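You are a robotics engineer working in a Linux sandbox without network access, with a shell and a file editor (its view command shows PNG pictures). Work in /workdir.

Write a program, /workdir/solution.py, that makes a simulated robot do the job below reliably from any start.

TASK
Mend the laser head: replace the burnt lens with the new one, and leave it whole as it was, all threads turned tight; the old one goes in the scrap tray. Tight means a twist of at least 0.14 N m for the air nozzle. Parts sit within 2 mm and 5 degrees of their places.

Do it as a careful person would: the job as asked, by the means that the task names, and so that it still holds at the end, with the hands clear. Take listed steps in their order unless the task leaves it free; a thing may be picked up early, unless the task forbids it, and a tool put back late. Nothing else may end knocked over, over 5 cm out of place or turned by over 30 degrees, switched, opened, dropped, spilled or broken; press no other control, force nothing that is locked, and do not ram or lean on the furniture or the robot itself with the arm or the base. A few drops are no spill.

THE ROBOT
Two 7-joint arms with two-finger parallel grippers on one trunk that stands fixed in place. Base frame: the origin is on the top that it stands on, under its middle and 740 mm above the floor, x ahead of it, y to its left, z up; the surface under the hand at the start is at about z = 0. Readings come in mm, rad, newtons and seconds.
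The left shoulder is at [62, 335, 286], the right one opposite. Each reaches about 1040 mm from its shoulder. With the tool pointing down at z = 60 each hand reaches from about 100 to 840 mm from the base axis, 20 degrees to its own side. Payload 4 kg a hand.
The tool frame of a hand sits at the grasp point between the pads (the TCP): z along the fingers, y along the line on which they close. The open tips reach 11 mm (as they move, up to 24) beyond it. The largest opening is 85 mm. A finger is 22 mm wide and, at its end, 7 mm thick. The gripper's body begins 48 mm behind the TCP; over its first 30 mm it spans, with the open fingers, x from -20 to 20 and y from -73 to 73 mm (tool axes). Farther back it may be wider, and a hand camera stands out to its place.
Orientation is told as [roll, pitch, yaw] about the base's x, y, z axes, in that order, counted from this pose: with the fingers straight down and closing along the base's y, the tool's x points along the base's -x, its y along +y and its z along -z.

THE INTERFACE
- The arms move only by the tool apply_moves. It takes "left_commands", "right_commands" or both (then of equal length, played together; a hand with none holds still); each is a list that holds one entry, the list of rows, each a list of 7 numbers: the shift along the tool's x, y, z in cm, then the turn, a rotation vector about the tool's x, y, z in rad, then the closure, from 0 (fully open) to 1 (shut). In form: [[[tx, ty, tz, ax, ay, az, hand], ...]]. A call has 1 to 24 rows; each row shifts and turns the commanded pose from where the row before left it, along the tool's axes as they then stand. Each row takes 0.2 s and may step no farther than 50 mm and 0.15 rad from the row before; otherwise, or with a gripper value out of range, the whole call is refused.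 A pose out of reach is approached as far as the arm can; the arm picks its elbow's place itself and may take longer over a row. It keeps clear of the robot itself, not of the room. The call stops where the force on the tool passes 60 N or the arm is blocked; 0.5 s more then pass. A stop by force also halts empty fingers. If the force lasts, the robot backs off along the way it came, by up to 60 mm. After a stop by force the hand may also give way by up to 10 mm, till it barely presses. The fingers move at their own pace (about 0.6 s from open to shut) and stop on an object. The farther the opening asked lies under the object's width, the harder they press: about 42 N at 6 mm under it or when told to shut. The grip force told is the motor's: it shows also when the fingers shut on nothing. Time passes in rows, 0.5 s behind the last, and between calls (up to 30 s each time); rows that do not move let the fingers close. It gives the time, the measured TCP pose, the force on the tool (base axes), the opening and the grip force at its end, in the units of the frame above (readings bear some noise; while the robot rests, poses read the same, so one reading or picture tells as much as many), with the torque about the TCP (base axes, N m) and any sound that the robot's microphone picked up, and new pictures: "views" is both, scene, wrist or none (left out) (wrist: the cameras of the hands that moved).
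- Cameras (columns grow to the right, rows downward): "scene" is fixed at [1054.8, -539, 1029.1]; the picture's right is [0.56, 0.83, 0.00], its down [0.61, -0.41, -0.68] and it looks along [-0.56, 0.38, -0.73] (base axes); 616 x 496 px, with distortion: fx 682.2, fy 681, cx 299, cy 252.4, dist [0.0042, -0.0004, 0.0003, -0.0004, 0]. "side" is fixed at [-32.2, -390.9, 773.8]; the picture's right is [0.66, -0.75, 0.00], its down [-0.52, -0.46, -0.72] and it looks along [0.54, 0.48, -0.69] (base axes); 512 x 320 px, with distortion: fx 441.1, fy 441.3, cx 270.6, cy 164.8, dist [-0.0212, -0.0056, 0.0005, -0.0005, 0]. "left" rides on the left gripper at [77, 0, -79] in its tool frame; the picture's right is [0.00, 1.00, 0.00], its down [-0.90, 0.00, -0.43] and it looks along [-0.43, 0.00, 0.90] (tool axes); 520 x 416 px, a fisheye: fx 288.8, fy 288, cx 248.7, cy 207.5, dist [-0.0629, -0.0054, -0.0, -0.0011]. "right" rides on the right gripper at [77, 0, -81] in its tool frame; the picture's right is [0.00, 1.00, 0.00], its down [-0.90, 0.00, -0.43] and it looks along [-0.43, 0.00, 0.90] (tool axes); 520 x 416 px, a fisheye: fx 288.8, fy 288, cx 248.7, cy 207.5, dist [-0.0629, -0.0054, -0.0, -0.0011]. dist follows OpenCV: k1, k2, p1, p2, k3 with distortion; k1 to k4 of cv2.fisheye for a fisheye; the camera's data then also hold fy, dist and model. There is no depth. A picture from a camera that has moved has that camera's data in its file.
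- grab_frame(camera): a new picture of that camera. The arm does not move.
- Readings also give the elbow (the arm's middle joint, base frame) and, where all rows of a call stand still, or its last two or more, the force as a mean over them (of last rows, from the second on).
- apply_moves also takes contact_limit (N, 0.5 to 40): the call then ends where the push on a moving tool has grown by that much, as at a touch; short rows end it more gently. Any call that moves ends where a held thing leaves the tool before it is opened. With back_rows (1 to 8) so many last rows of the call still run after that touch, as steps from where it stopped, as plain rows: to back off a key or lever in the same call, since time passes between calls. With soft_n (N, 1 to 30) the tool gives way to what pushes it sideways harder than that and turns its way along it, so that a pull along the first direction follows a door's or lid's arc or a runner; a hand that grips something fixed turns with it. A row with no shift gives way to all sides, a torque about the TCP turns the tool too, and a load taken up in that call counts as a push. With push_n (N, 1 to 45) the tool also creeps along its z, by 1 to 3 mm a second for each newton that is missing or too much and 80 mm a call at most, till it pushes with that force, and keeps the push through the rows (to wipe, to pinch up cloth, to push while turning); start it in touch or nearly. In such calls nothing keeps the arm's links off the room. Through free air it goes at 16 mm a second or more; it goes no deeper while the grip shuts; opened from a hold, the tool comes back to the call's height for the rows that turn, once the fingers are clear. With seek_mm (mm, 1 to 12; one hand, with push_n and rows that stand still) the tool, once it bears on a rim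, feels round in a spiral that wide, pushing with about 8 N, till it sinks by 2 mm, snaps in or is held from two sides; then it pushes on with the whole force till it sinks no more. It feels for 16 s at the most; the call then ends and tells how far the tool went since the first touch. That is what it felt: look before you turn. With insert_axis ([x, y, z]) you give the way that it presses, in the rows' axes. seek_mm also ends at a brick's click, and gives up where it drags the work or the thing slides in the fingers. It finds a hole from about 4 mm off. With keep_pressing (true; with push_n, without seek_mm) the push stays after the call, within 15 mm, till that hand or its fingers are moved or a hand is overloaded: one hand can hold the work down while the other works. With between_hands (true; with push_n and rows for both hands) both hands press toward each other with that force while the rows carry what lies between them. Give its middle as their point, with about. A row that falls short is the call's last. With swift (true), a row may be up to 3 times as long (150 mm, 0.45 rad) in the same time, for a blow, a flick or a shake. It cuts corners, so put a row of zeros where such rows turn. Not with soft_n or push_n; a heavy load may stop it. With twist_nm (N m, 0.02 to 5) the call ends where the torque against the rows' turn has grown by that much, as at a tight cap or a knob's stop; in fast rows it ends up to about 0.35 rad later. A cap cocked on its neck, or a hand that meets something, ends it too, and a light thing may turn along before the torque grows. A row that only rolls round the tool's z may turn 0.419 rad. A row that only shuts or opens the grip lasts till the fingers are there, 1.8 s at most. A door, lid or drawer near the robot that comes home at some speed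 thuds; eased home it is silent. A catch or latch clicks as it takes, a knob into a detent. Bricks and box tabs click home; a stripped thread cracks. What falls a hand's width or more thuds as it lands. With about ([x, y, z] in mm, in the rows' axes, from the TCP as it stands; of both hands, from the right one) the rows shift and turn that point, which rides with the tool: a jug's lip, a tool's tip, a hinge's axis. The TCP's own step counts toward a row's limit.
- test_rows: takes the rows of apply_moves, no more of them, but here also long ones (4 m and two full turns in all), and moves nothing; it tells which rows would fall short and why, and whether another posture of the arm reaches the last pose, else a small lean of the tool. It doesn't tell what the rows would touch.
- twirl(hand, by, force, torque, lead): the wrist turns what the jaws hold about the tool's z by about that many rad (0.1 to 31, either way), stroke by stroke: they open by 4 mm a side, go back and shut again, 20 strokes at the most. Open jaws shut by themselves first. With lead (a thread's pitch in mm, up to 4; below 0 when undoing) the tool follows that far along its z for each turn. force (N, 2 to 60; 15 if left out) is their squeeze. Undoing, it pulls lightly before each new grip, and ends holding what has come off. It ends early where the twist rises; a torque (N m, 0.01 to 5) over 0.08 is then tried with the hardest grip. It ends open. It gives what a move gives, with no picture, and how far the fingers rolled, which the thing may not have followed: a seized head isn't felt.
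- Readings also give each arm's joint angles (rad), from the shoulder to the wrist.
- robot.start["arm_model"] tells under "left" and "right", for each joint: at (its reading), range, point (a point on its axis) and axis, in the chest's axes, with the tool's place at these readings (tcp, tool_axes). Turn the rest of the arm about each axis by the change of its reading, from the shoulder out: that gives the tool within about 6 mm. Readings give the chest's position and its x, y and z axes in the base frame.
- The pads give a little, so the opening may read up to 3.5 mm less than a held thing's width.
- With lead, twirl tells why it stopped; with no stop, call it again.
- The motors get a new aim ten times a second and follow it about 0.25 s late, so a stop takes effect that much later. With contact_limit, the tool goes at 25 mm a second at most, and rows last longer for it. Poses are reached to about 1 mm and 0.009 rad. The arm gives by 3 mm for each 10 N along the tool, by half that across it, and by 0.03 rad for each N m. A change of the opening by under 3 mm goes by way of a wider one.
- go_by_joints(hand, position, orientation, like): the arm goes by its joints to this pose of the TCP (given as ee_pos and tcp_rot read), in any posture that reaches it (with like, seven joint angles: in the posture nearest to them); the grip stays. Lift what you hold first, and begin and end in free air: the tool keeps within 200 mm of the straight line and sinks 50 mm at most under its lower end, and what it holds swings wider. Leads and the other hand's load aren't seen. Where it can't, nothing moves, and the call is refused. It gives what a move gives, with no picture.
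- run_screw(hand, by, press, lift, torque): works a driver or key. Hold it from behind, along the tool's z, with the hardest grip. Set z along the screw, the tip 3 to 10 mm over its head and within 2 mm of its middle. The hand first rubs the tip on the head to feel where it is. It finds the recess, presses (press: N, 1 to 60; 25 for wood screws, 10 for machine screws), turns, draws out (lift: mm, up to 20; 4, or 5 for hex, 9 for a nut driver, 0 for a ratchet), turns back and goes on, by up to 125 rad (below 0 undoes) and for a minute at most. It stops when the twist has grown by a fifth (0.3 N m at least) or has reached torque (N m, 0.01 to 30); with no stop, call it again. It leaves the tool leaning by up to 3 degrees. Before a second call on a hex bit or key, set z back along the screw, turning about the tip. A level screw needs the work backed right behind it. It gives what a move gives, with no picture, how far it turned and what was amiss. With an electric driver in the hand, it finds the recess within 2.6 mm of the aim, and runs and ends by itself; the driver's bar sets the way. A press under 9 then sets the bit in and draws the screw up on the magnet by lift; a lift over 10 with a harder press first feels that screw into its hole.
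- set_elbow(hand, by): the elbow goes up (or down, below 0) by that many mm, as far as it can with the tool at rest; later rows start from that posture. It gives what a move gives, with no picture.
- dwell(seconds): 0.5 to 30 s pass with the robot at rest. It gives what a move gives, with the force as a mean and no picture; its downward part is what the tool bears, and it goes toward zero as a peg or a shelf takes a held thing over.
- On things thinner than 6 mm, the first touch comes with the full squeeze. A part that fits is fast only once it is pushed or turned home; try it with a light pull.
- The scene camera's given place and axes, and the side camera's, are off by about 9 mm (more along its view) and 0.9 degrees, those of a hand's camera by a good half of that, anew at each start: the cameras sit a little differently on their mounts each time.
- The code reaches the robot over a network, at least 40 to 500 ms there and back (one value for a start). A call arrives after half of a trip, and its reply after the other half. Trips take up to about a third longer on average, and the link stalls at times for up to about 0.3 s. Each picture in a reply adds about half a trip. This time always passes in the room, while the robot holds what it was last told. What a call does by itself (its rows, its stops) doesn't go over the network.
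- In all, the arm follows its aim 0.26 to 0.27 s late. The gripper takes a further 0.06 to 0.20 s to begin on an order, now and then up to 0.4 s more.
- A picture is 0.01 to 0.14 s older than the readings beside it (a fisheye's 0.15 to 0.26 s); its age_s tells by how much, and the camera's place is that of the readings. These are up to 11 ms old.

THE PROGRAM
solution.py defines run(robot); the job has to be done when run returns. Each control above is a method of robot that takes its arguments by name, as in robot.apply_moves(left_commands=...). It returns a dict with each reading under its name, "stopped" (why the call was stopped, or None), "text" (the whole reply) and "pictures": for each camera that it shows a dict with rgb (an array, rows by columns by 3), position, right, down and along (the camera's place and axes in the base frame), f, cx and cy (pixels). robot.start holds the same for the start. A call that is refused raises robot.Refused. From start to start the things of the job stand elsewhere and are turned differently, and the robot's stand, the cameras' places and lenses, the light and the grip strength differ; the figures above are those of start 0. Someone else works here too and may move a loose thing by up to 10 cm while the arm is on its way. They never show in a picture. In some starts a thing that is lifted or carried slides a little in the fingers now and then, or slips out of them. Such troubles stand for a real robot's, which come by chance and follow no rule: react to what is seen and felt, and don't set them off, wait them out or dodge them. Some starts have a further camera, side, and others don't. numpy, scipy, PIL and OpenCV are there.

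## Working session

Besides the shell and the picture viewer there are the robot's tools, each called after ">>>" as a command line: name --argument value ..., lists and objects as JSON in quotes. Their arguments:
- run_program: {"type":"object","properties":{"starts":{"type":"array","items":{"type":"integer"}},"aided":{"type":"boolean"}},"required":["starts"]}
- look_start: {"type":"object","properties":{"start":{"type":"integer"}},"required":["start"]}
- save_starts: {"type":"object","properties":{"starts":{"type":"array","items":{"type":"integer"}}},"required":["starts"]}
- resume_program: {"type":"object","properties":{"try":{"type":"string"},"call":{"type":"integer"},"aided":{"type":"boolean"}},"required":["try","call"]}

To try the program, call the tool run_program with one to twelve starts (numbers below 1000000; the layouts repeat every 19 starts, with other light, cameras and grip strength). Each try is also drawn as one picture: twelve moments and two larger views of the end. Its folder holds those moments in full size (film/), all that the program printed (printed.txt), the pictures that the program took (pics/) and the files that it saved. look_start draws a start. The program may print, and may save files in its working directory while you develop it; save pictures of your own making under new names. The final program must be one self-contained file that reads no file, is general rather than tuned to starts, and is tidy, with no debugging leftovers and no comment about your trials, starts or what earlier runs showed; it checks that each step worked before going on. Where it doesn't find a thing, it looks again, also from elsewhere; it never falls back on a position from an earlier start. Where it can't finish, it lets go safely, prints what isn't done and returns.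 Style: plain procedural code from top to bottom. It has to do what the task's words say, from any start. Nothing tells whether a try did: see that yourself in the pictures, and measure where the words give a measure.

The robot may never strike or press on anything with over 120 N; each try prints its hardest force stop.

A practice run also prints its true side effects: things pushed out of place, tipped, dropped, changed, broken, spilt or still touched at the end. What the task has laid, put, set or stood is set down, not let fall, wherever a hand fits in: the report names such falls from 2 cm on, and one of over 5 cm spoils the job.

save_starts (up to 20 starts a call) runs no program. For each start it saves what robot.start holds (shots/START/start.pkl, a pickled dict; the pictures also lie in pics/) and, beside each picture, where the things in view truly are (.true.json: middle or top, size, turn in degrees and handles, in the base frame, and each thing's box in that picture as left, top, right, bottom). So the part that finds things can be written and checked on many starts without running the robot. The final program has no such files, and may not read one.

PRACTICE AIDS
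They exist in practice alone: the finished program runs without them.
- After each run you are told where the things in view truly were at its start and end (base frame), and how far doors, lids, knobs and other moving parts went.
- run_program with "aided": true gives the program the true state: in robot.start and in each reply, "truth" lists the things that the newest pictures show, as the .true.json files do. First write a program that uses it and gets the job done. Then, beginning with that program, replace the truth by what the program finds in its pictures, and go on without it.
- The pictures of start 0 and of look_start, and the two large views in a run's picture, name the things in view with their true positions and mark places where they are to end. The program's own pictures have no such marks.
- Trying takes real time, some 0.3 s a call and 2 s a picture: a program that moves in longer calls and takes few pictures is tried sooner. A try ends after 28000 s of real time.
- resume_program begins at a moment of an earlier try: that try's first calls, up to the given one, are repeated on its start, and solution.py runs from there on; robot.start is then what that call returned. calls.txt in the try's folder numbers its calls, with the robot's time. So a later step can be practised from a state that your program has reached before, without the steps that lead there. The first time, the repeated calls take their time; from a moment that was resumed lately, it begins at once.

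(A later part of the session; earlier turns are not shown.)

```bash
cd /workdir && wc -l main.py && cat main.py | sed -n 1,420p
```

```text
1406 main.py
"""Replace the burnt lens of the laser head.

The right arm does the work and is guided by its hand camera; the left one only fetches a part that has rolled far.
Lengths are in mm, angles in rad, and places in the base frame unless a name says otherwise.
"""
from contextlib import suppress
from itertools import product
from types import SimpleNamespace

import cv2
import numpy as np
from scipy import ndimage, optimize
from scipy.spatial.transform import Rotation

# The laser head, from the table up.
BODY_TOP = 75.0
NOZZLE_TOP = 139.0
THREAD_LENGTH = 3.0
THREAD_ANGLE = 6 * np.pi
STROKE = 3.4
TIGHT_TWIST = 0.22
TRAY_FLOOR = 4.0
TRAY_RIM = 22.0
MOST_STEPS = 60
MOST_FAILURES = 4

# A part is placed by the middle of its top, and depths are counted from there.
#   seat: the height of its top when it is set on the head
#   pinch, pad: the depth at which it is gripped, and how far beyond the TCP that lies
#   rights_itself: the tilt from which it settles upright when let go
#   profile: depths and the radii there; barrel: the depths between which it is a plain cylinder
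#   edges: circles (radius, depth, upward slope of the surface's normal); bore: the radius of a dark hole in the top
#   edge, outline: the least strength with which its circles show when it stands, and its outline when it lies
#   marks: rings seen from above (colour, inner radius, outer radius, whether the colour is there)
RING = dict(height=17.0, width=30.0, opening=48.0, pinch=4.5, pad=19.0, profile=([0, 12, 12.1, 17], [15, 15, 10, 10]),
            edges=[(14.5, 0.3, 9.0), (10.9, 0.3, 9.0), (15.0, 11.0, 0.0)], bore=None, edge=4.0,
            barrel=(2.5, 9.5), outline=3.0, rights_itself=0.45)
NOZZLE = SimpleNamespace(name='air nozzle', height=74.0, width=42.0, opening=70.0, pinch=34.0, pad=0.0,
                         profile=([0, 26, 74], [4, 21, 21]), edges=[(4.0, 0.0, 9.0), (21.0, 26.0, 0.65)], bore=1.25,
                         edge=7.5, barrel=(30.0, 70.0), outline=2.65, rights_itself=0.3,
                         seat=NOZZLE_TOP + THREAD_LENGTH, colour='silver',
                         marks=[('wood', 0, 4, False), ('wood', 30, 36, True)])
AIR_RING = SimpleNamespace(name='air ring', seat=111.0, colour='brass', **RING,
                           marks=[('brass', 11, 14, True), ('brass', 24, 28, False)])
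SPACER = SimpleNamespace(name='spacer', seat=99.0, colour='blue', **RING,
                         marks=[('blue', 11, 14, True), ('blue', 24, 28, False)])
BURNT_LENS = SimpleNamespace(name='burnt lens', seat=87.0, colour='dark', **RING,
                             marks=[('dark', 11, 14, True), ('dark', 0, 9, True), ('dark', 24, 28, False)])
NEW_LENS = SimpleNamespace(name='new lens', seat=87.0, colour='silver', **RING,
                           marks=[('silver', 11, 14, True), ('amber', 0, 6, True), ('amber', 12, 17, False)])
WORN = [BURNT_LENS, SPACER, AIR_RING, NOZZLE]
MENDED = [NEW_LENS, SPACER, AIR_RING, NOZZLE]

# The robot.
SHOULDERS = dict(left=np.array([62.0, 335.0, 286.0]), right=np.array([62.0, -335.0, 286.0]))
MIRROR = dict(left=-1.0, right=1.0)
ROBOT_COLUMNS = [[62.0, 335.0, 80.0, 900.0], [62.0, -335.0, 60.0, 900.0], [0.0, 0.0, 50.0, 900.0]]
TOOL_LENGTH = 310.0
WRIST_REACH = (275.0, 690.0)
DOWN = np.diag([-1.0, 1.0, -1.0])
UP = np.array([0.0, 0.0, 1.0])
LEANS = (-0.5, -0.35, -0.2, 0.0, 0.2, 0.35, 0.5, 0.75, 1.0)

# The map of the table.
MAP_MIDDLE = np.array([400.0, 0.0, 0.0])
MAP_REACH = 640.0
MAP_CELL = 4.0
LEFT_SIDE = np.array([250.0, 500.0, 0.0])
TALL = 280.0

job = SimpleNamespace()


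class Stuck(Exception):
    """A step cannot be finished."""


class Mishap(Exception):
    """A part is not where it should be."""


# ---------------------------------------------------------------- geometry

def wrap(angle):
    return (angle + np.pi) % (2 * np.pi) - np.pi


def turn(vector):
    return Rotation.from_rotvec(vector).as_matrix()


def at_height(point, z):
    return np.array([point[0], point[1], z], float)


def gap(a, b):
    """The distance between points, seen from above."""
    return np.linalg.norm(np.asarray(a)[..., :2] - np.asarray(b)[..., :2], axis=-1)


def tilt_of(axis):
    """The rotation vector that tips the vertical onto an axis."""
    bearing = np.arctan2(axis[1], axis[0])
    return np.arctan2(np.hypot(*axis[:2]), axis[2]) * np.array([-np.sin(bearing), np.cos(bearing), 0.0])


def axis_of(pose):
    """The axis of a part whose pose is (x, y, z of its top, tilt about x, tilt about y)."""
    return turn([*pose[3:], 0.0])[:, 2]


def tool_axes(yaw, lean=0.0):
    """The tool pointing down at a yaw, then leant about the line on which the fingers close."""
    return turn(yaw * UP) @ DOWN @ turn([0.0, lean, 0.0])


def tilt_and_yaw(axes):
    tilt = tilt_of(-axes[:, 2])
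    level = turn(-tilt) @ axes @ DOWN
    return tilt, np.arctan2(level[1, 0], level[0, 0])


def lean_in_hand(axes, axis):
    """The angle from the back of the tool to an axis, about the line on which the fingers close."""
    return np.arctan2(axis @ axes[:, 0], -axis @ axes[:, 2])


def circle(count):
    angles = np.arange(count) * 2 * np.pi / count
    return np.stack([np.cos(angles), np.sin(angles), np.zeros(count)], 1)


def square(middle, reach, step):
    """A level grid of points; its first index runs along x."""
    span = np.arange(-reach, reach + step / 2, step)
    x, y = np.meshgrid(span, span, indexing='ij')
    return middle + np.stack([x, y, np.zeros_like(x)], -1)


# ---------------------------------------------------------------- pictures

def camera_pose(picture, mount):
    """The camera's place and axes, corrected by the shift and turn of its mount."""
    axes = np.stack([picture['right'], picture['down'], picture['along']], 1)
    return picture['position'] + axes @ mount[:3], axes @ turn(mount[3:])


def project(view, points):
    position, axes = view['pose']
    x, y, z = np.moveaxis((points - position) @ axes, -1, 0)
    radius = np.hypot(x, y) + 1e-9
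    angle = np.arctan2(radius, z)
    if view.get('model') == 'fisheye':
        scale = angle * np.polyval([*view['dist'][::-1], 1.0], angle ** 2) / radius
    else:
        scale = 1 / np.maximum(z, 1.0)
    pixels = np.stack([view['cx'] + view['f'] * scale * x, view['cy'] + view.get('fy', view['f']) * scale * y], -1)
    return np.where(angle[..., None] < 1.0, pixels, -1000.0)


def read_pixels(image, pixels):
    """The image's values at a 2-d array of pixels; zero outside it."""
    return cv2.remap(image.astype(np.float32, copy=False), pixels.astype(np.float32), None, cv2.INTER_LINEAR)


def sample(view, image, points):
    return read_pixels(image, project(view, points))


def table_tone(view, tone):
    """The tone of the wood: the warm one among the common light tones on the table's plane."""
    points = square(MAP_MIDDLE, 360, 10)
    tones = sample(view, tone, points)[sample(view, np.ones(tone.shape[:2]), points) > 0.99]
    if len(tones) < 200:
        tones = tone[::8, ::8].reshape(-1, 3)
    tones = tones[tones[:, 0] > np.percentile(tones[:, 0], 90) - 0.6]
    wood = np.array([0.0, np.percentile(tones[:, 1], 75), np.median(tones[:, 2])])
    for _ in range(4):
        distance = np.abs(tones[:, 1:] - wood[1:]).max(1)
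        wood = np.median(tones[distance <= max(0.06, distance.min())], 0)
    return wood


def make_view(picture, mount=np.zeros(6), wood=None):
    """A picture with its gradients and its colours, which are judged against the wood of the table."""
    view = dict(picture, pose=camera_pose(picture, mount))
    rgb = cv2.GaussianBlur(picture['rgb'].astype(np.float32), (0, 0), 0.7)
    view['dx'], view['dy'] = cv2.Sobel(rgb, -1, 1, 0) / 8, cv2.Sobel(rgb, -1, 0, 1) / 8
    tone = np.log(rgb + 12) @ np.array([[1 / 3, 1 / 3, 1 / 3], [1, 0, -1], [-0.5, 1, -0.5]], np.float32).T
    view['wood tone'] = table_tone(view, tone) if wood is None else wood
    light, warm, green = np.moveaxis(tone - view['wood tone'], -1, 0)
    woody = (np.abs(warm - 0.02) < 0.11) & (np.abs(green) < 0.05) & (light > -0.7)
    colours = dict(wood=cv2.medianBlur(woody.astype(np.uint8), 5),
                   dark=(light < -0.85) & (np.abs(warm) < 0.45),
                   red=(warm > 0.3) & (green < -0.25) & (light < -0.5),
                   orange=(warm > 0.5) & (green < 0.09) & (green > -0.25),
                   brass=(warm > 0.25) & (green > 0.06),
                   amber=(warm > 0.3) & (green > -0.03),
                   blue=warm < -0.65,
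                   silver=((warm < -0.08) | (rgb.min(-1) > 240)) & (warm > -0.6) & (light > -0.85))
    view.update({name: mask.astype(np.float32) for name, mask in colours.items()})
    return view


def ring_share(mask, inner, outer, step):
    """The share of a ring around each cell that the mask covers."""
    radius = gap(square(np.zeros(3), step * np.ceil(outer / step), step), np.zeros(3))
    kernel = ((radius >= inner) & (radius <= outer)).astype(np.float32)
    return np.clip(cv2.filter2D(mask, -1, kernel / kernel.sum()), 0, 1)


def best_cell(points, score):
    index = np.unravel_index(np.argmax(score), score.shape)
    return points[index], float(score[index])


def contrast_across(view, points, way=None):
    """The colour gradient across a direction, or across closed rings of points, there positive if lighter outside."""
    pixels = project(view, points)
    along = np.roll(pixels, 1, 1) - np.roll(pixels, -1, 1) if way is None else project(view, points + way) - pixels
    along /= np.linalg.norm(along, axis=-1, keepdims=True) + 1e-9
    return read_pixels(view['dx'], pixels) * along[..., 1:] - read_pixels(view['dy'], pixels) * along[..., :1]


def edge_strength(view, part, poses):
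    """How well the part's circles lie on edges of the picture, for poses (x, y, z, tilt about x, tilt about y)."""
    axes = turn(np.pad(poses[:, 3:], ((0, 0), (0, 1))))
    tops, spokes = poses[:, None, :3], circle(36) @ axes.transpose(0, 2, 1)
    total = 0.0
    for radius, depth, slope in part.edges:
        ring = tops - depth * axes[:, None, :, 2] + radius * spokes
        shown = np.sum((spokes[0] + slope * axes[0, :, 2]) * (view['pose'][0] - ring), -1) > 0
        strength = np.log1p(np.linalg.norm(contrast_across(view, ring), axis=-1))
        total = total + (strength * shown).sum(1) / np.maximum(shown.sum(1), 24)
    if part.bore:
        lighter = contrast_across(view, tops + part.bore * spokes[:, ::2]).mean(-1)
        total = total + 2 * np.log1p(np.maximum(lighter.mean(1) - lighter.std(1), 0))
    return total


def side_outline(part):
    """Even steps around a part that is seen from its side: depth under the top, offset across, offset to the front."""
    depths, radii = part.profile
    corners = np.array([[*depths, *depths[::-1], 0], [*radii, *np.negative(radii[::-1]), radii[0]]])
    way = np.cumsum([0, *np.hypot(*np.diff(corners))])
    depth, across = (np.interp(np.arange(48) / 48 * way[-1], way, values) for values in corners)
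    return np.stack([depth, across, np.sqrt(np.maximum(np.interp(depth, depths, radii) ** 2 - across ** 2, 0))], 1)


def outline_strength(view, part, poses):
    """How well a part on its side fits: edges around it, and within them its colour, in streaks along its axis.

    A fit on the head's foot plate, which is silver too, counts for less."""
    tops, axis = poses[:, None, :3], turn(np.pad(poses[:, 3:], ((0, 0), (0, 1))))[:, None, :, 2]
    side = np.cross(axis, view['pose'][0] - tops)
    side /= np.linalg.norm(side, axis=-1, keepdims=True)
    frame = np.concatenate([-axis, side, np.cross(side, axis)], 1)
    outline = tops + side_outline(part) @ frame
    edges = np.log1p(np.linalg.norm(contrast_across(view, outline), axis=-1))
    middle = outline.mean(1, keepdims=True)
    colour = sample(view, view[part.colour], outline + np.tile([0.3, 0.7], 24)[:, None] * (middle - outline)).mean(1)
    barrel = tops + np.array([[depth, part.width / 2 * np.sin(angle), part.width / 2 * np.cos(angle)]
                              for depth in np.linspace(*part.barrel, 5) for angle in np.linspace(-1, 1, 9)]) @ frame
    across, along = (np.log1p(np.abs(contrast_across(view, barrel, way).mean(-1))).mean(1) for way in (axis, side))
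    fit = (edges.mean(1) - edges.std(1) / 2 + across - along) * np.sqrt(colour)
    return fit * np.where(gap(middle[:, 0], job.head) < 64, 0.8, 1.0)


def fit_part(views, part, start, spread, measure=edge_strength, tries=3000):
    """The pose within `spread` of `start` at which the part's edges fit the views best, and the edges' strength."""
    random = np.random.default_rng(0)
    start, spread = np.asarray(start, float), np.asarray(spread, float)
    poses = start + spread * random.uniform(-1, 1, (tries * np.count_nonzero(spread), 5))
    best = start
    for _ in range(10):
        poses = np.clip(poses, start - spread, start + spread)
        poses[0] = best
        strength = np.mean([measure(view, part, poses) for view in views], 0)
        elite = poses[np.argsort(-strength)[:20]]
        best = elite[0]
        poses = best + random.normal(size=(300, 20)) @ (elite - elite.mean(0)) * 0.27
    return best, float(strength.max())


def colour_match(view, part, middle, reach):
    """A grid around the part's top and how well its colours match at each point."""
    points = square(middle, reach + 36, 1.5)
    pixels = project(view, points)
    score = (gap(points, middle) <= reach).astype(float)
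    for colour, inner, outer, there in part.marks:
        share = ring_share(read_pixels(view[colour], pixels), inner, outer, 1.5)
        score *= share if there else 1 - share
    return points, score


# ---------------------------------------------------------------- the table and what stands on it

def map_points():
    return square(MAP_MIDDLE, MAP_REACH, MAP_CELL)


def map_value(chart, points):
    cells = np.round((points[..., :2] - MAP_MIDDLE[:2] + MAP_REACH) / MAP_CELL).astype(int).clip(0, len(chart) - 1)
    return chart[cells[..., 0], cells[..., 1]]


def add_to_map(view):
    """Note where bare wood is seen. What is left over in large patches, the tray aside, counts as tall."""
    points = map_points()
    job.bare |= sample(view, view['wood'], points) > 0.9
    low = job.bare if job.tray is None else job.bare | (gap(points, job.tray.mean(0)) < 60)
    patches, count = ndimage.label(ndimage.binary_opening(~low, iterations=3, border_value=1))
    areas = np.bincount(patches.ravel(), minlength=count + 1) * MAP_CELL ** 2
    tall = (patches > 0) & (areas[patches] > 36000)
    job.to_tall = (ndimage.distance_transform_edt(~tall) - ndimage.distance_transform_edt(tall)) * MAP_CELL


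def stack_top():
    return job.stack[-1].seat if job.stack else BODY_TOP


def obstacles(without):
    """Upright cylinders (x, y, radius, height) for the robot, the loose parts, the head and the tray's rim."""
    found = ROBOT_COLUMNS + [cylinder for name, cylinder in job.lying.items() if name not in without]
    if job.head is not None and 'head' not in without:
        found += [[*job.head[:2], 42, 62], [*job.head[:2], 22, stack_top()]]
    if job.tray is not None:
        for a, b in zip(job.tray, np.roll(job.tray, 1, 0)):
            found += [[*point[:2], 3, TRAY_RIM] for point in np.linspace(a, b, 12)]
    return np.array(found)


def part_outline(part, top, axis):
    """Points around a part's top and foot."""
    rim = circle(8) @ turn(tilt_of(axis)).T * part.width / 2
    return np.concatenate([top + rim, top + rim - part.height * axis])


def note_lying(part, top, axis=UP):
    points = part_outline(part, top, axis)
    middle = points.mean(0)
    job.lying[part.name] = [*middle[:2], gap(points, middle).max(), points[:, 2].max()]


def hand_outline(opening):
    """Points on the fingers (their tips first), the gripper's body, the camera and the wrist, in the tool's frame."""
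    half = opening / 2
    sections = [(11, half + 7, 23), (11, half + 12, 5), (14, half + 26, -15)]
    points = [[a * x, b * y, z] for x, y, z in sections for a in (-1, 0, 1) for b in (-1, 1)]
    points += [[x, y, z] for x in (-20, 20) for y in (-73, -36, 0, 36, 73) for z in (-48, -72)]
    points += [[x, y, z] for x, z in ((55, -70), (80, -70), (105, -90)) for y in (-48, -16, 16, 48)]
    return np.concatenate([points, *(circle(8) * 50 - [0, 0, back] for back in range(90, 331, 40))])


def load_outline():
    """Points around the held part, in the tool's frame."""
    return np.zeros((0, 3)) if job.held is None else part_outline(job.held, job.hold_top, job.hold_axis)


def clearance(points, without=(), overhang=25.0):
    """The least room between points and the table, the obstacles and the tall things.

    Tall things are taken to lean away from the work, by `overhang` at the most."""
    height = points[:, 2]
    share = np.minimum(0.42 * height, overhang) / np.maximum(gap(points, job.centre), overhang)
    room = np.maximum(map_value(job.to_tall, points + share[:, None] * (job.centre - points)), height - TALL).min()
    cylinders = obstacles(without)
    beside = gap(points[:, None], cylinders) - cylinders[:, 2]
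    room = np.maximum(beside, height[:, None] - cylinders[:, 3]).min(initial=room)
    return min(room, 20 * (height.min() - 2))


def free_spots(avoid):
    """Places on the bare table near the head, in easy reach and with room for the hand around them, the best first."""
    points = map_points()
    lacks = [45 - ndimage.distance_transform_edt(job.bare) * MAP_CELL, 110 - job.to_tall, 115 - gap(points, job.head)]
    lacks += [np.abs(gap(points, SHOULDERS[hand]) - 490) - 150 for hand in {'right', job.hand}]
    lacks += [column[2] + 150 - gap(points, column) for column in ROBOT_COLUMNS]
    lacks += [(100 if thing[3] > 30 else 70) - gap(points, thing) for thing in job.lying.values()]
    lacks += [70 - gap(points, place) for place in avoid]
    if job.tray is not None:
        lacks.append(110 - gap(points, job.tray.mean(0)))
    cost = gap(points, job.head) + 10 * sum(np.maximum(lack, 0) for lack in lacks)
    spots = []
    for _ in range(8):
        spots.append(best_cell(points, -cost)[0])
        cost[gap(points, spots[-1]) < 60] = np.inf
    return np.array(spots)


# ---------------------------------------------------------------- moving the arm

def note(reply):
    job.now.update(reply)
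    return reply


def reading(name):
    return job.now[f'{job.hand}_{name}']


def tool_pose():
    axes = Rotation.from_euler('xyz', reading('tcp_rot')).as_matrix() @ DOWN
    return np.array(reading('ee_pos'), float), axes


def upward_force():
    return reading('wrist_force')[2]


def wrist_offset(position, axes):
    return position - TOOL_LENGTH * axes[:, 2] - SHOULDERS[job.hand]


def wrist_roll(position, axes):
    """About where the last joint would stand at a pose, and the yaw that takes it there from the present pose."""
    here, axes_here = tool_pose()
    bearings = [np.arctan2(*wrist_offset(*pose)[1::-1]) for pose in ((here, axes_here), (position, axes))]
    swing = wrap(bearings[1] - bearings[0])
    joint, sense = reading('joint angles')[6], MIRROR[job.hand]
```

```bash
cd /workdir && cat main.py | sed -n 420,900p
```

```text
    joint, sense = reading('joint angles')[6], MIRROR[job.hand]
    wrist = wrap(joint + sense * (tilt_and_yaw(axes)[1] - tilt_and_yaw(axes_here)[1] - swing))
    return wrist, sense * (wrist - joint) + swing


def upright_axes(position, wrist):
    """The right tool upright at a position, with its last joint near `wrist`."""
    return tool_axes(wrist - wrist_roll(position, tool_axes(0.0))[0])


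def leg(start, end, yaw_change, step):
    """Poses on the straight way between two poses, a row apart."""
    (tilt, yaw), tilt_end = tilt_and_yaw(start[1]), tilt_and_yaw(end[1])[0]
    angle = abs(yaw_change) + np.linalg.norm(tilt_end - tilt)
    count = int(max(np.linalg.norm(end[0] - start[0]) / step, angle / 0.135)) + 1
    return [(start[0] + share * (end[0] - start[0]),
             turn(tilt + share * (tilt_end - tilt)) @ tool_axes(yaw + share * yaw_change))
            for share in np.arange(1, count + 1) / count]


def rows_through(poses):
    rows, (position, axes) = [], tool_pose()
    for next_position, next_axes in poses:
        shift = axes.T @ (next_position - position) / 10
        rotation = Rotation.from_matrix(axes.T @ next_axes).as_rotvec()
        rows.append([float(value) for value in (*shift, *rotation, job.closure)])
        position, axes = next_position, next_axes
    return rows


def holding():
    return job.held is not None and abs(reading('grip_width') - job.held.width + 1) < 3


def held_top():
    position, axes = tool_pose()
    return position + axes @ job.hold_top


def check_held():
    """Raise Mishap if the held part is gone."""
    if job.held is not None and not holding():
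        dbg('SLIPPED', job.held.name, tool_pose()[0], reading('grip_width'))  #D
        note_lying(job.held, at_height(held_top(), job.held.height))
        job.lost, job.held = job.held, None
        raise Mishap()


def play(rows, **options):
    """Play rows and tell why they were stopped, if they were."""
    reply = note(job.robot.apply_moves(**{f'{job.hand}_commands': [rows]}, **options))
    check_held()
    return reply['stopped']


def follow(poses, **options):
    """Go through poses; tell whether the tool came to the last one without a stop."""
    for first in range(0, len(poses), 24):
        batch = poses[first:first + 24]
        if play(rows_through(batch), **options) or np.linalg.norm(tool_pose()[0] - batch[-1][0]) > 7:
            return False
    return True


def move(position, axes=None, step=40.0, **options):
    """Go straight to a nearby pose."""
    start = tool_pose()
    axes = start[1] if axes is None else axes
    yaw_change = wrap(tilt_and_yaw(axes)[1] - tilt_and_yaw(start[1])[1])
    return follow(leg(start, (position, axes), yaw_change, step), **options)


def settle(position, axes, within=0.45):
    """Go to a pose and correct until the tool stands right over it."""
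    for _ in range(5):
        if not move(position, axes, 10.0) or gap(tool_pose()[0], position) < within:
            break


def straighten():
    """Bring the arm out of a cramped posture: draw the tool up, or else back, then go by the joints to an easy one."""
    dbg('STRAIGHTEN', reading('joint angles'))  #D
    for way in (UP, -tool_pose()[1][:, 2], UP):
        if tool_pose()[0][2] < 240:
            move(tool_pose()[0] + (260 - tool_pose()[0][2]) * way, step=30.0)
    if tool_pose()[0][2] > 190:
        side = MIRROR[job.hand]
        note(job.robot.go_by_joints(hand=job.hand, position=[330.0, -100.0 * side, 300.0],
                                    orientation=[0.0, 0.0, -2.2 * side], like=[0.0, 0.2, -0.8, 1.7, 0.1, 1.3, 0.0]))
    else:
        note(job.robot.set_elbow(hand=job.hand, by=150))


def park(hand):
    """Stand an arm up high, where the other one can pass under it. If it finds no way there, lift it a little first."""
    offset, side = job.now[f'{hand}_ee_pos'] - SHOULDERS[hand], MIRROR[hand]
    bearing = side * min(side * float(np.arctan2(offset[1], offset[0])), 0.35)
    position = SHOULDERS[hand] + [374 * np.cos(bearing), 374 * np.sin(bearing), 590]
    for _ in range(3):
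        with suppress(job.robot.Refused):
            note(job.robot.go_by_joints(hand=hand, position=position.tolist(), orientation=[0.0, 1.14, bearing + np.pi],
                                        like=[side * bearing, 0.0, 0.0, 0.3, 0.0, 1.7, 0.0]))
            dbg('park', hand, job.now[f'{hand}_ee_pos'], job.now[f'{hand}_elbow'], job.now['stopped'])  #D
            return
        dbg('PARK REFUSED')  #D
        note(job.robot.apply_moves(**{f'{hand}_commands': [[[0.0, 0.0, -2.0, 0.0, 0.0, 0.0, 0.0]] * 4]}))


def route(position, axes):
    """The lowest way up, across and down to a pose that keeps the hand and its load clear."""
    here, axes_here = tool_pose()
    outline = np.concatenate([hand_outline(reading('grip_width')), load_outline()])
    yaw_change = wrist_roll(position, axes)[1]
    across = leg((at_height(here, 0.0), axes_here), (at_height(position, 0.0), axes), yaw_change, 15.0)
    points = np.concatenate([place + outline @ turned.T for place, turned in across])
    levels = np.arange(max(min(here[2], 300), position[2]), max(position[2], 330) + 1, 15)
    level = levels[np.argmax([min(clearance(points + level * UP, overhang=110.0), 12.0) for level in levels])]
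    start, end = (at_height(here, level), axes_here), (at_height(position, level), axes)
    step = 40.0 if job.held is None else 30.0
    return (leg((here, axes_here), start, 0.0, step) + leg(start, end, yaw_change, step)
            + leg(end, (position, axes), 0.0, step))


def travel(position, axes):
    """Take the route to a pose; if the arm falls short, back up the way it came, straighten it and try once more."""
    for _ in range(2):
        way = route(position, axes)
        if follow(way):
            return
        dbg('TRAVEL SHORT', position, tool_pose()[0], job.now['stopped'])  #D
        passed = int(np.argmin([np.linalg.norm(pose[0] - tool_pose()[0]) for pose in way]))
        move(way[max(passed - 3, 0)][0] + 20 * UP)
        straighten()
    raise Stuck('the arm did not get where it should')


def reachable(position, axes, above):
    """Whether the arm can take the route to `above` over a pose and go down to it, with some roll left either way."""
    way = route(position + above * UP, axes)
    way = way[::-1][::len(way) // 20 + 1][::-1] + [(position, axes @ turn(spare * UP)) for spare in (0.0, 0.5, -0.5)]
    return 'every row is in reach' in job.robot.test_rows(**{f'{job.hand}_commands': [rows_through(way)]})['text']


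def choose_pose(points, anchor, opening, leans=LEANS, awkward=lambda axes: 0.0, without=(), above=40.0):
    """The tool pose in reach that brings `anchor` (tool frame) to one of the points with most room and least effort."""
    if abs(reading('joint angles')[6]) > 2.75:
        straighten()
    outline = hand_outline(opening)
    options = []
    for (rank, point), lean, yaw in product(enumerate(np.atleast_2d(points)), leans, np.arange(36) * np.pi / 18):
        axes = tool_axes(yaw, lean)
        position = point - axes @ anchor
        position[2] = max(position[2], 3 - (outline[:6] @ axes[2]).min())
        spans = [np.linalg.norm(wrist_offset(at_height(position, z), axes))
                 for z in (position[2], max(position[2] + above, 160))]
        wrist, yaw_change = wrist_roll(position, axes)
        room = clearance(position + outline @ axes.T, without)
        cost = (max(WRIST_REACH[0] - min(spans), 0) + max(max(spans) - WRIST_REACH[1], 0)
                + 60 * max(abs(wrist) - 2.2, 0) + 0.5 * abs(yaw_change) + 40 * abs(lean) + awkward(axes)
                + max(20 - room, 0) + 5 * max(6 - room, 0) + 6 * rank)
        if room > -15:
            options.append((cost, position, axes))
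    options.sort(key=lambda option: option[0])
    for _, position, axes in options[:60]:
        if reachable(position, axes, above):
            dbg('  pose', position, 'yaw', tilt_and_yaw(axes)[1], 'tilt', tilt_and_yaw(axes)[0][:2], 'cost', _, 'rank', [o[0] for o in options].index(_), 'room', clearance(position + outline @ axes.T, without))  #D
            return position, axes
    straighten()
    raise Stuck('a place is out of reach')


def set_opening(width):
    job.closure = float(np.clip(1 - width / 85, 0, 1))
    play([[0.0] * 6 + [job.closure]])


def lower_to(position, step=2.0, limit=4.0):
    """Go gently down to a position; tell whether something stopped the tool twice at the same height."""
    height = np.inf
    for _ in range(8):
        if move(position, step=step, contact_limit=limit):
            return False
        before, height = height, tool_pose()[0][2]
        if before - height < 0.4:
            break
    return True


def rise(distance, step=10.0):
    move(tool_pose()[0] + distance * UP, step=step)


# ---------------------------------------------------------------- looking

def look():
    """A view from the hand camera, taken when the arm has come to rest."""
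    note(job.robot.dwell(seconds=0.5))
    check_held()
    picture = job.robot.grab_frame(camera=job.hand)['pictures'][job.hand]
    return make_view(picture, job.mount, job.wood_tone) if job.hand == 'right' else make_view(picture)


def look_at(point, distance):
    """Look straight down on a point, with the TCP `distance` above it, and bring the map up to date."""
    travel(*choose_pose(point, np.array([70.0, 0.0, distance]), reading('grip_width'), above=0.0))
    view = look()
    add_to_map(view)
    return view


def head_likeness(views, middle, reach):
    """A grid of places and how much each looks like something black and red that stands alone on the wood."""
    points = square(middle, reach + 92, 4.0)
    wood = np.max([sample(view, view['wood'], points) for view in views], 0)
    score = ring_share(wood, 72, 90, 4.0) ** 2 * (1.2 - ring_share(wood, 0, 30, 4.0))
    for colour, height, most, least in (('dark', 25, 0.5, 0.0), ('red', 50, 0.2, 0.1)):
        shares = [ring_share(sample(view, view[colour], points + height * UP), 0, 30, 4.0) for view in views]
        score = score * (least + np.sqrt(np.minimum(shares, most)).mean(0))
    return points, score * (gap(points, middle) <= reach)


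def calibrate(views, tip, mount, rough=False):
    """Fit the nozzle's tip and the camera's mount to views from several sides; also tell whether these agree."""
    reach, losses = (24.0, ['soft_l1', 'cauchy']) if rough else (4.0, ['soft_l1'])
    views = [dict(view, pose=camera_pose(view, mount)) for view in views]
    fits = [fit_part([view], NOZZLE, [*tip, 0, 0], [reach, reach, 0, 0, 0]) for view in views]
    seen = [project(view, pose[:3]) for view, (pose, _) in zip(views, fits)]

    def errors(values):
        point = at_height(values, tip[2])
        pixels = [project(dict(view, pose=camera_pose(view, values[2:])), point) for view in views]
        return np.concatenate([np.ravel(np.subtract(pixels, seen)) / 0.2, values[2:5] / 5, values[5:] / 0.009])

    values = [*tip[:2], *mount]
    for loss in losses:
        values = optimize.least_squares(errors, values, loss=loss, x_scale=[1] * 5 + [0.003] * 3).x
    misses = 0.2 * np.linalg.norm(errors(values)[:-6].reshape(-1, 2), axis=1)
    dbg('  misses', misses, 'strengths', np.array([fit[1] for fit in fits]), values[:5], values[5:] * 1000)  #D
    agreed = np.sort(misses)[-2] < 1.2 and np.median([strength for _, strength in fits]) > NOZZLE.edge + 1
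    return at_height(values, tip[2]), values[2:], agreed


def see_tray(view):
    """The corners of the tray's rim, if the view shows all of it."""
    points = square(at_height(view['pose'][0], TRAY_RIM), 480, 2.0)
    orange = ndimage.binary_closing(sample(view, view['orange'], points) > 0.5, iterations=2)
    patches = ndimage.label(ndimage.binary_fill_holes(orange))[0]
    areas = np.bincount(patches.ravel()) * 4.0
    for patch in np.flatnonzero(areas > 7500)[1:]:
        box = cv2.minAreaRect(points[patches == patch][:, :2].astype(np.float32))
        dbg('  tray', np.array(box[0]), np.array(box[1]), box[2], areas[patch])  #D
        if 79 < min(box[1]) < 100 and 103 < max(box[1]) < 126 and areas[patch] > 0.8 * np.prod(box[1]):
            return np.pad(cv2.boxPoints(box).astype(float), ((0, 0), (0, 1)))
    return None


def in_the_open(view, name, points):
    """Which points lie over the table with neither the hand nor a known thing other than `name` in the way."""
    camera, cylinders = view['pose'][0], obstacles((name,))
    right, down = np.moveaxis((project(view, points) - [view['cx'], view['cy']]) / view['f'], -1, 0)
    free = (down < 0.03) | (np.abs(right) > 0.38 + 1.3 * down)
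    for z in np.arange(0, min(camera[2], TALL), 12):
        on_ray = points + (camera - points) * (z - points[..., 2:]) / (camera[2] - points[..., 2:])
        free &= map_value(job.to_tall, on_ray) > 0
        for cylinder in cylinders[(cylinders[:, 2] > 8) & (cylinders[:, 3] > z)]:
            free &= gap(on_ray, cylinder) > cylinder[2] - 8
    return free


def see_standing(view, part, points, match):
    """The best pose of an upright part among points that match its colours, its edge strength and its match."""
    likely = np.argsort(-match.ravel())[:min((match > 0.15).sum(), 30000)]
    points, match = points.reshape(-1, 3)[likely], match.ravel()[likely]
    if not len(likely):
        return None, 0.0, 0.0
    score = match * edge_strength(view, part, np.pad(points, ((0, 0), (0, 2))))
    found = []
    for _ in range(3):
        index = score.argmax()
        found.append((*fit_part([view], part, [*points[index], 0, 0], [2, 2, 0, 0, 0]), match[index]))
        score[gap(points, points[index]) < 5] = 0
    return max(found, key=lambda option: option[1] * np.sqrt(option[2]))


def see_fallen(view, part, middle, reach, allowed=lambda points: True):
    """The best pose of a part on its side whose middle is within `reach` of a point, and its outline's strength."""
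    step = part.width / 14
    points = square(middle, reach, step)
    share = ring_share(sample(view, view[part.colour], points), 0, part.width / 4, step)
    share *= allowed(points) & (gap(points, middle) <= reach)
    points = points.reshape(-1, 3)[np.argsort(-share.ravel())[:np.clip((share > 0.5).sum(), 1, 2000)]]
    rough = []
    for axis in circle(36):
        poses = np.hstack([points + part.height / 2 * axis, np.tile(tilt_of(axis)[:2], (len(points), 1))])
        rough.append(best_cell(poses, outline_strength(view, part, poses)))
    rough.sort(key=lambda option: -option[1])
    fits = [fit_part([view], part, pose, [4, 4, 0, 0.15, 0.15], outline_strength, 300) for pose, _ in rough[:3]]
    pose, strength = max(fits, key=lambda option: option[1])
    return np.array([*pose[:3], *(pose[3:] / np.linalg.norm(pose[3:]) * np.pi / 2)]), strength


def see_upright(view, part, middle, reach):
    """The best pose of a part that stands on the table within `reach` of a point, its edge strength and its match."""
    points, match = colour_match(view, part, at_height(middle, part.height), reach)
    match *= in_the_open(view, part.name, points) & (gap(points, job.head) > (60 if part is NOZZLE else 30))
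    return see_standing(view, part, points, match)


def see_part(view, part, middle, reach):
    """The rough pose of a part that stands or lies on the table within `reach` of a point, or None."""
    pose, strength, match = see_upright(view, part, middle, reach)
    dbg('  see', part.name, pose, 'edge', strength, 'match', match)  #D
    if match < 0.8 or part is NOZZLE and strength < part.edge + 2:
        fallen, outline = see_fallen(view, part, at_height(middle, part.width / 2), reach,
                                     lambda points: in_the_open(view, part.name, points) & (gap(points, job.head) > 36))
        dbg('  fallen', fallen, outline)  #D
        if outline > part.outline:
            return fallen
        if outline < 2 and match < 0.3:
            return None
    return pose if strength > part.edge + (1 if part is NOZZLE else 0) else None


def look_around(name, guess):
    """Views of where a thing should be, then of the nearest places in reach that no view has shown yet."""
    points = map_points()
    reach = gap(points, SHOULDERS[job.hand])
    unseen = reach < 780
    point, distance = at_height(guess, 0.0), 170.0
    for _ in range(20):
        with suppress(Stuck):
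            view = look_at(point, distance)
            yield view, point, distance
            shown = in_the_open(view, name, points) & (sample(view, view['rgb'], points).max(-1) > 0)
            unseen &= ~ndimage.binary_erosion(shown & (gap(points, point) < distance), iterations=4)
        wanted = ndimage.binary_erosion(unseen & (job.to_tall > 0), iterations=3)
        if not wanted.any():
            break
        place = best_cell(points, wanted / (gap(points, guess) + 1))[0]
        unseen &= gap(points, place) > 60
        roomy = (job.to_tall > 100) & (reach > 250) & (reach < 700)
        point, distance = best_cell(points, roomy / (gap(points, place) + 1))[0], 280.0


def find_part(part):
    """Look for a part on the table, from elsewhere too; give its rough pose and a view from straight above it."""
    for view, point, distance in look_around(part.name, job.lying.get(part.name, job.head)):
        pose = see_part(view, part, view['pose'][0], min(1.2 * view['pose'][0][2], 360))
        for _ in range(3):
            if pose is None:
                break
            note_lying(part, pose[:3], axis_of(pose))
            if gap(job.lying[part.name], point) < 25 and distance < 200:
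                tray = see_tray(view)
                job.tray = job.tray if tray is None else tray
                return pose, view
            point, distance = at_height(job.lying[part.name], 0.0), 170.0
            view = look_at(point, distance)
            pose = see_part(view, part, point, 130.0)
        job.lying.pop(part.name, None)
    raise Stuck(f'the {part.name} was not found')


def find_tray():
    """Look at the tray from straight above, after searching for it if it is not where it was."""
    for view, point, _ in look_around('tray', job.head if job.tray is None else job.tray.mean(0)):
        tray = see_tray(view)
        if tray is not None and gap(tray.mean(0), point) > 40:
            job.tray = tray
            tray = see_tray(look_at(tray.mean(0), 170.0))
        if tray is not None:
            job.tray = tray
            return
    raise Stuck('the scrap tray was not found')


def is_at(view, part, top, within):
    """Whether a view shows the part upright with its top at this place."""
    pose, strength = fit_part([view], part, [*top, 0, 0], [6, 6, 0, 0, 0])
    share = sample(view, view[part.colour], pose[None, :3] + 12.5 * circle(24)[None]).mean()
    dbg('  is_at', part.name, tool_pose()[1].T @ (pose[:3] - top), 'edge', strength, 'colour', share)  #D
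    return strength > part.edge + 1 and (share > 0.3 or part is NOZZLE) and gap(pose, top) < within


# ---------------------------------------------------------------- handling parts

def lean_lacking(lean):
    """By how much a lean is beyond those that the hand can take over the table."""
    return np.abs(lean - np.clip(lean, LEANS[0], LEANS[-1]))


def grasp_pose(part, top, axis=UP, leans=LEANS, without=()):
    """A pose with the fingers closing across the part; one that is to be stood up is met from near its top."""
    def awkward(axes):
        lean = lean_in_hand(axes, axis)
        effort = 70 * abs(lean) if axis[2] == 1 else 250 * lean_lacking(lean)
        failures = sum(gap(top, place) < 20 and np.trace(axes.T @ tried) > 2.8 for place, tried in job.failed_grasps)
        return 300 * abs(axes[:, 1] @ axis) + (0 if part is BURNT_LENS else effort) + 80 * failures

    return choose_pose(top - part.pinch * axis, np.array([0.0, 0.0, part.pad]), part.opening, leans, awkward,
                       (part.name, *without))


def grip(part, top, axis=UP):
    """Shut the fingers on a part and note how it lies in them; tell whether it is held."""
    set_opening(part.width - 9)
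    position, axes = tool_pose()
    lean = lean_in_hand(axes, axis)
    job.held, job.hold_axis = part, np.array([np.sin(lean), 0.0, -np.cos(lean)])
    job.hold_top = axes.T @ (top - position) * [1, 0, 1]
    dbg('  grip', part.name, reading('grip_width'), reading('gripper_force'), 'hold', job.hold_top, lean, reading('wrist_force'))  #D
    if not holding():
        job.held = None
        set_opening(part.opening)
    return job.held is not None


def let_go(room=None):
    """Take any push off the held part and open the fingers."""
    if upward_force() > 3:
        rise(min((upward_force() - 1.5) / 3, 4.0))
    part, job.held = job.held, None
    set_opening(part.opening if room is None else part.width + room)


def sits_as_gripped():
    """Look at the part in the fingers and note how it lies there; tell whether it has kept its place."""
    view = look()
    part, (position, axes) = job.held, tool_pose()
    start = np.array([*held_top(), *tilt_of(axes @ job.hold_axis)[:2]])
    pose, strength = fit_part([view], part, start, [8, 8, 0, 0.4, 0.4])
    shift = axes.T @ (pose - start)[:3]
    lean = lean_in_hand(axes, axis_of(pose)) - lean_in_hand(axes, axis_of(start))
    dbg('  hold', part.name, job.hold_top, 'shift', shift, 'lean', lean, 'edge', strength)  #D
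    if (strength > part.edge + 1 and abs(shift[0]) < 2.2 and abs(shift[1]) < 3
            and abs(lean) < (0.08 if part is NOZZLE else 0.13)):
        job.hold_top = job.hold_top + shift * [0.0 if part is NOZZLE else 0.5, 1, 0]
        return True
    if part is NOZZLE:
        pose, strength = fit_part([view], part, start - [0, 0, 16, 0, 0], [8, 8, 20, 0.3, 0.3])
        job.hold_top, job.hold_axis = axes.T @ (pose[:3] - position), axes.T @ axis_of(pose)
    dbg('SLID', part.name, shift, lean, strength, job.hold_top, job.hold_axis)  #D
    return False


def rim_contrast(view, pose):
    """How much lighter a ring's rim looks from above than what lies just inside it; little if it is upside down."""
    rings = pose[:3] + np.array([12.5, 9.3])[:, None, None] * circle(24)
    rim, inside = np.median(sample(view, view['rgb'].mean(-1), rings), 1)
    return np.log((rim + 8) / (inside + 8))


def look_closely(part, top, far_view, slack, without=()):
    """The pose of a part whose top is seen near `top` from far, within `slack` of that height, or None."""
    position, axes = grasp_pose(part, top, without=without)
    set_opening(part.opening)
    travel(position + (part.pinch + part.pad + slack + (20 if part is NOZZLE else 2)) * UP, axes)
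    views = [far_view, look()]
    tilt = 0.45 if part is NOZZLE else 0.0
    pose, strength = fit_part(views, part, [*top, 0, 0], [4, 4, slack, tilt, tilt])
    match = colour_match(views[1], part, pose[:3], 8.0)[1].max()
    dbg('  two views', pose, strength, 'match', match, 'rim', rim_contrast(far_view, pose[:3]))  #D
    if strength < part.edge:
        return None
    if part is not NOZZLE and strength > 5.5 and max(pose[2] - part.height, -4) + 8 * rim_contrast(far_view, pose) < -1:
        dbg('OVERTURNED', part.name)  #D
        return np.array([*pose[:2], 0.0, np.pi, 0.0])
    if match < 0.1:
        return None
    if np.linalg.norm(pose[3:]) > 0.14:
        return pose
    if pose[2] < part.height + (4.5 if map_value(job.bare, pose) else 1.5):
        pose[2] = part.height
    elif -4 < pose[2] - part.seat < 1.5:
        pose[2] = part.seat
    return fit_part(views[1:], part, [*pose[:3], 0, 0], [3, 3, 0, 0, 0])[0]


def pick_up(part, pose, without=()):
    """Grip a part that lies loose and lift it; tell whether it is held."""
    top, axis = pose[:3], axis_of(pose)
```

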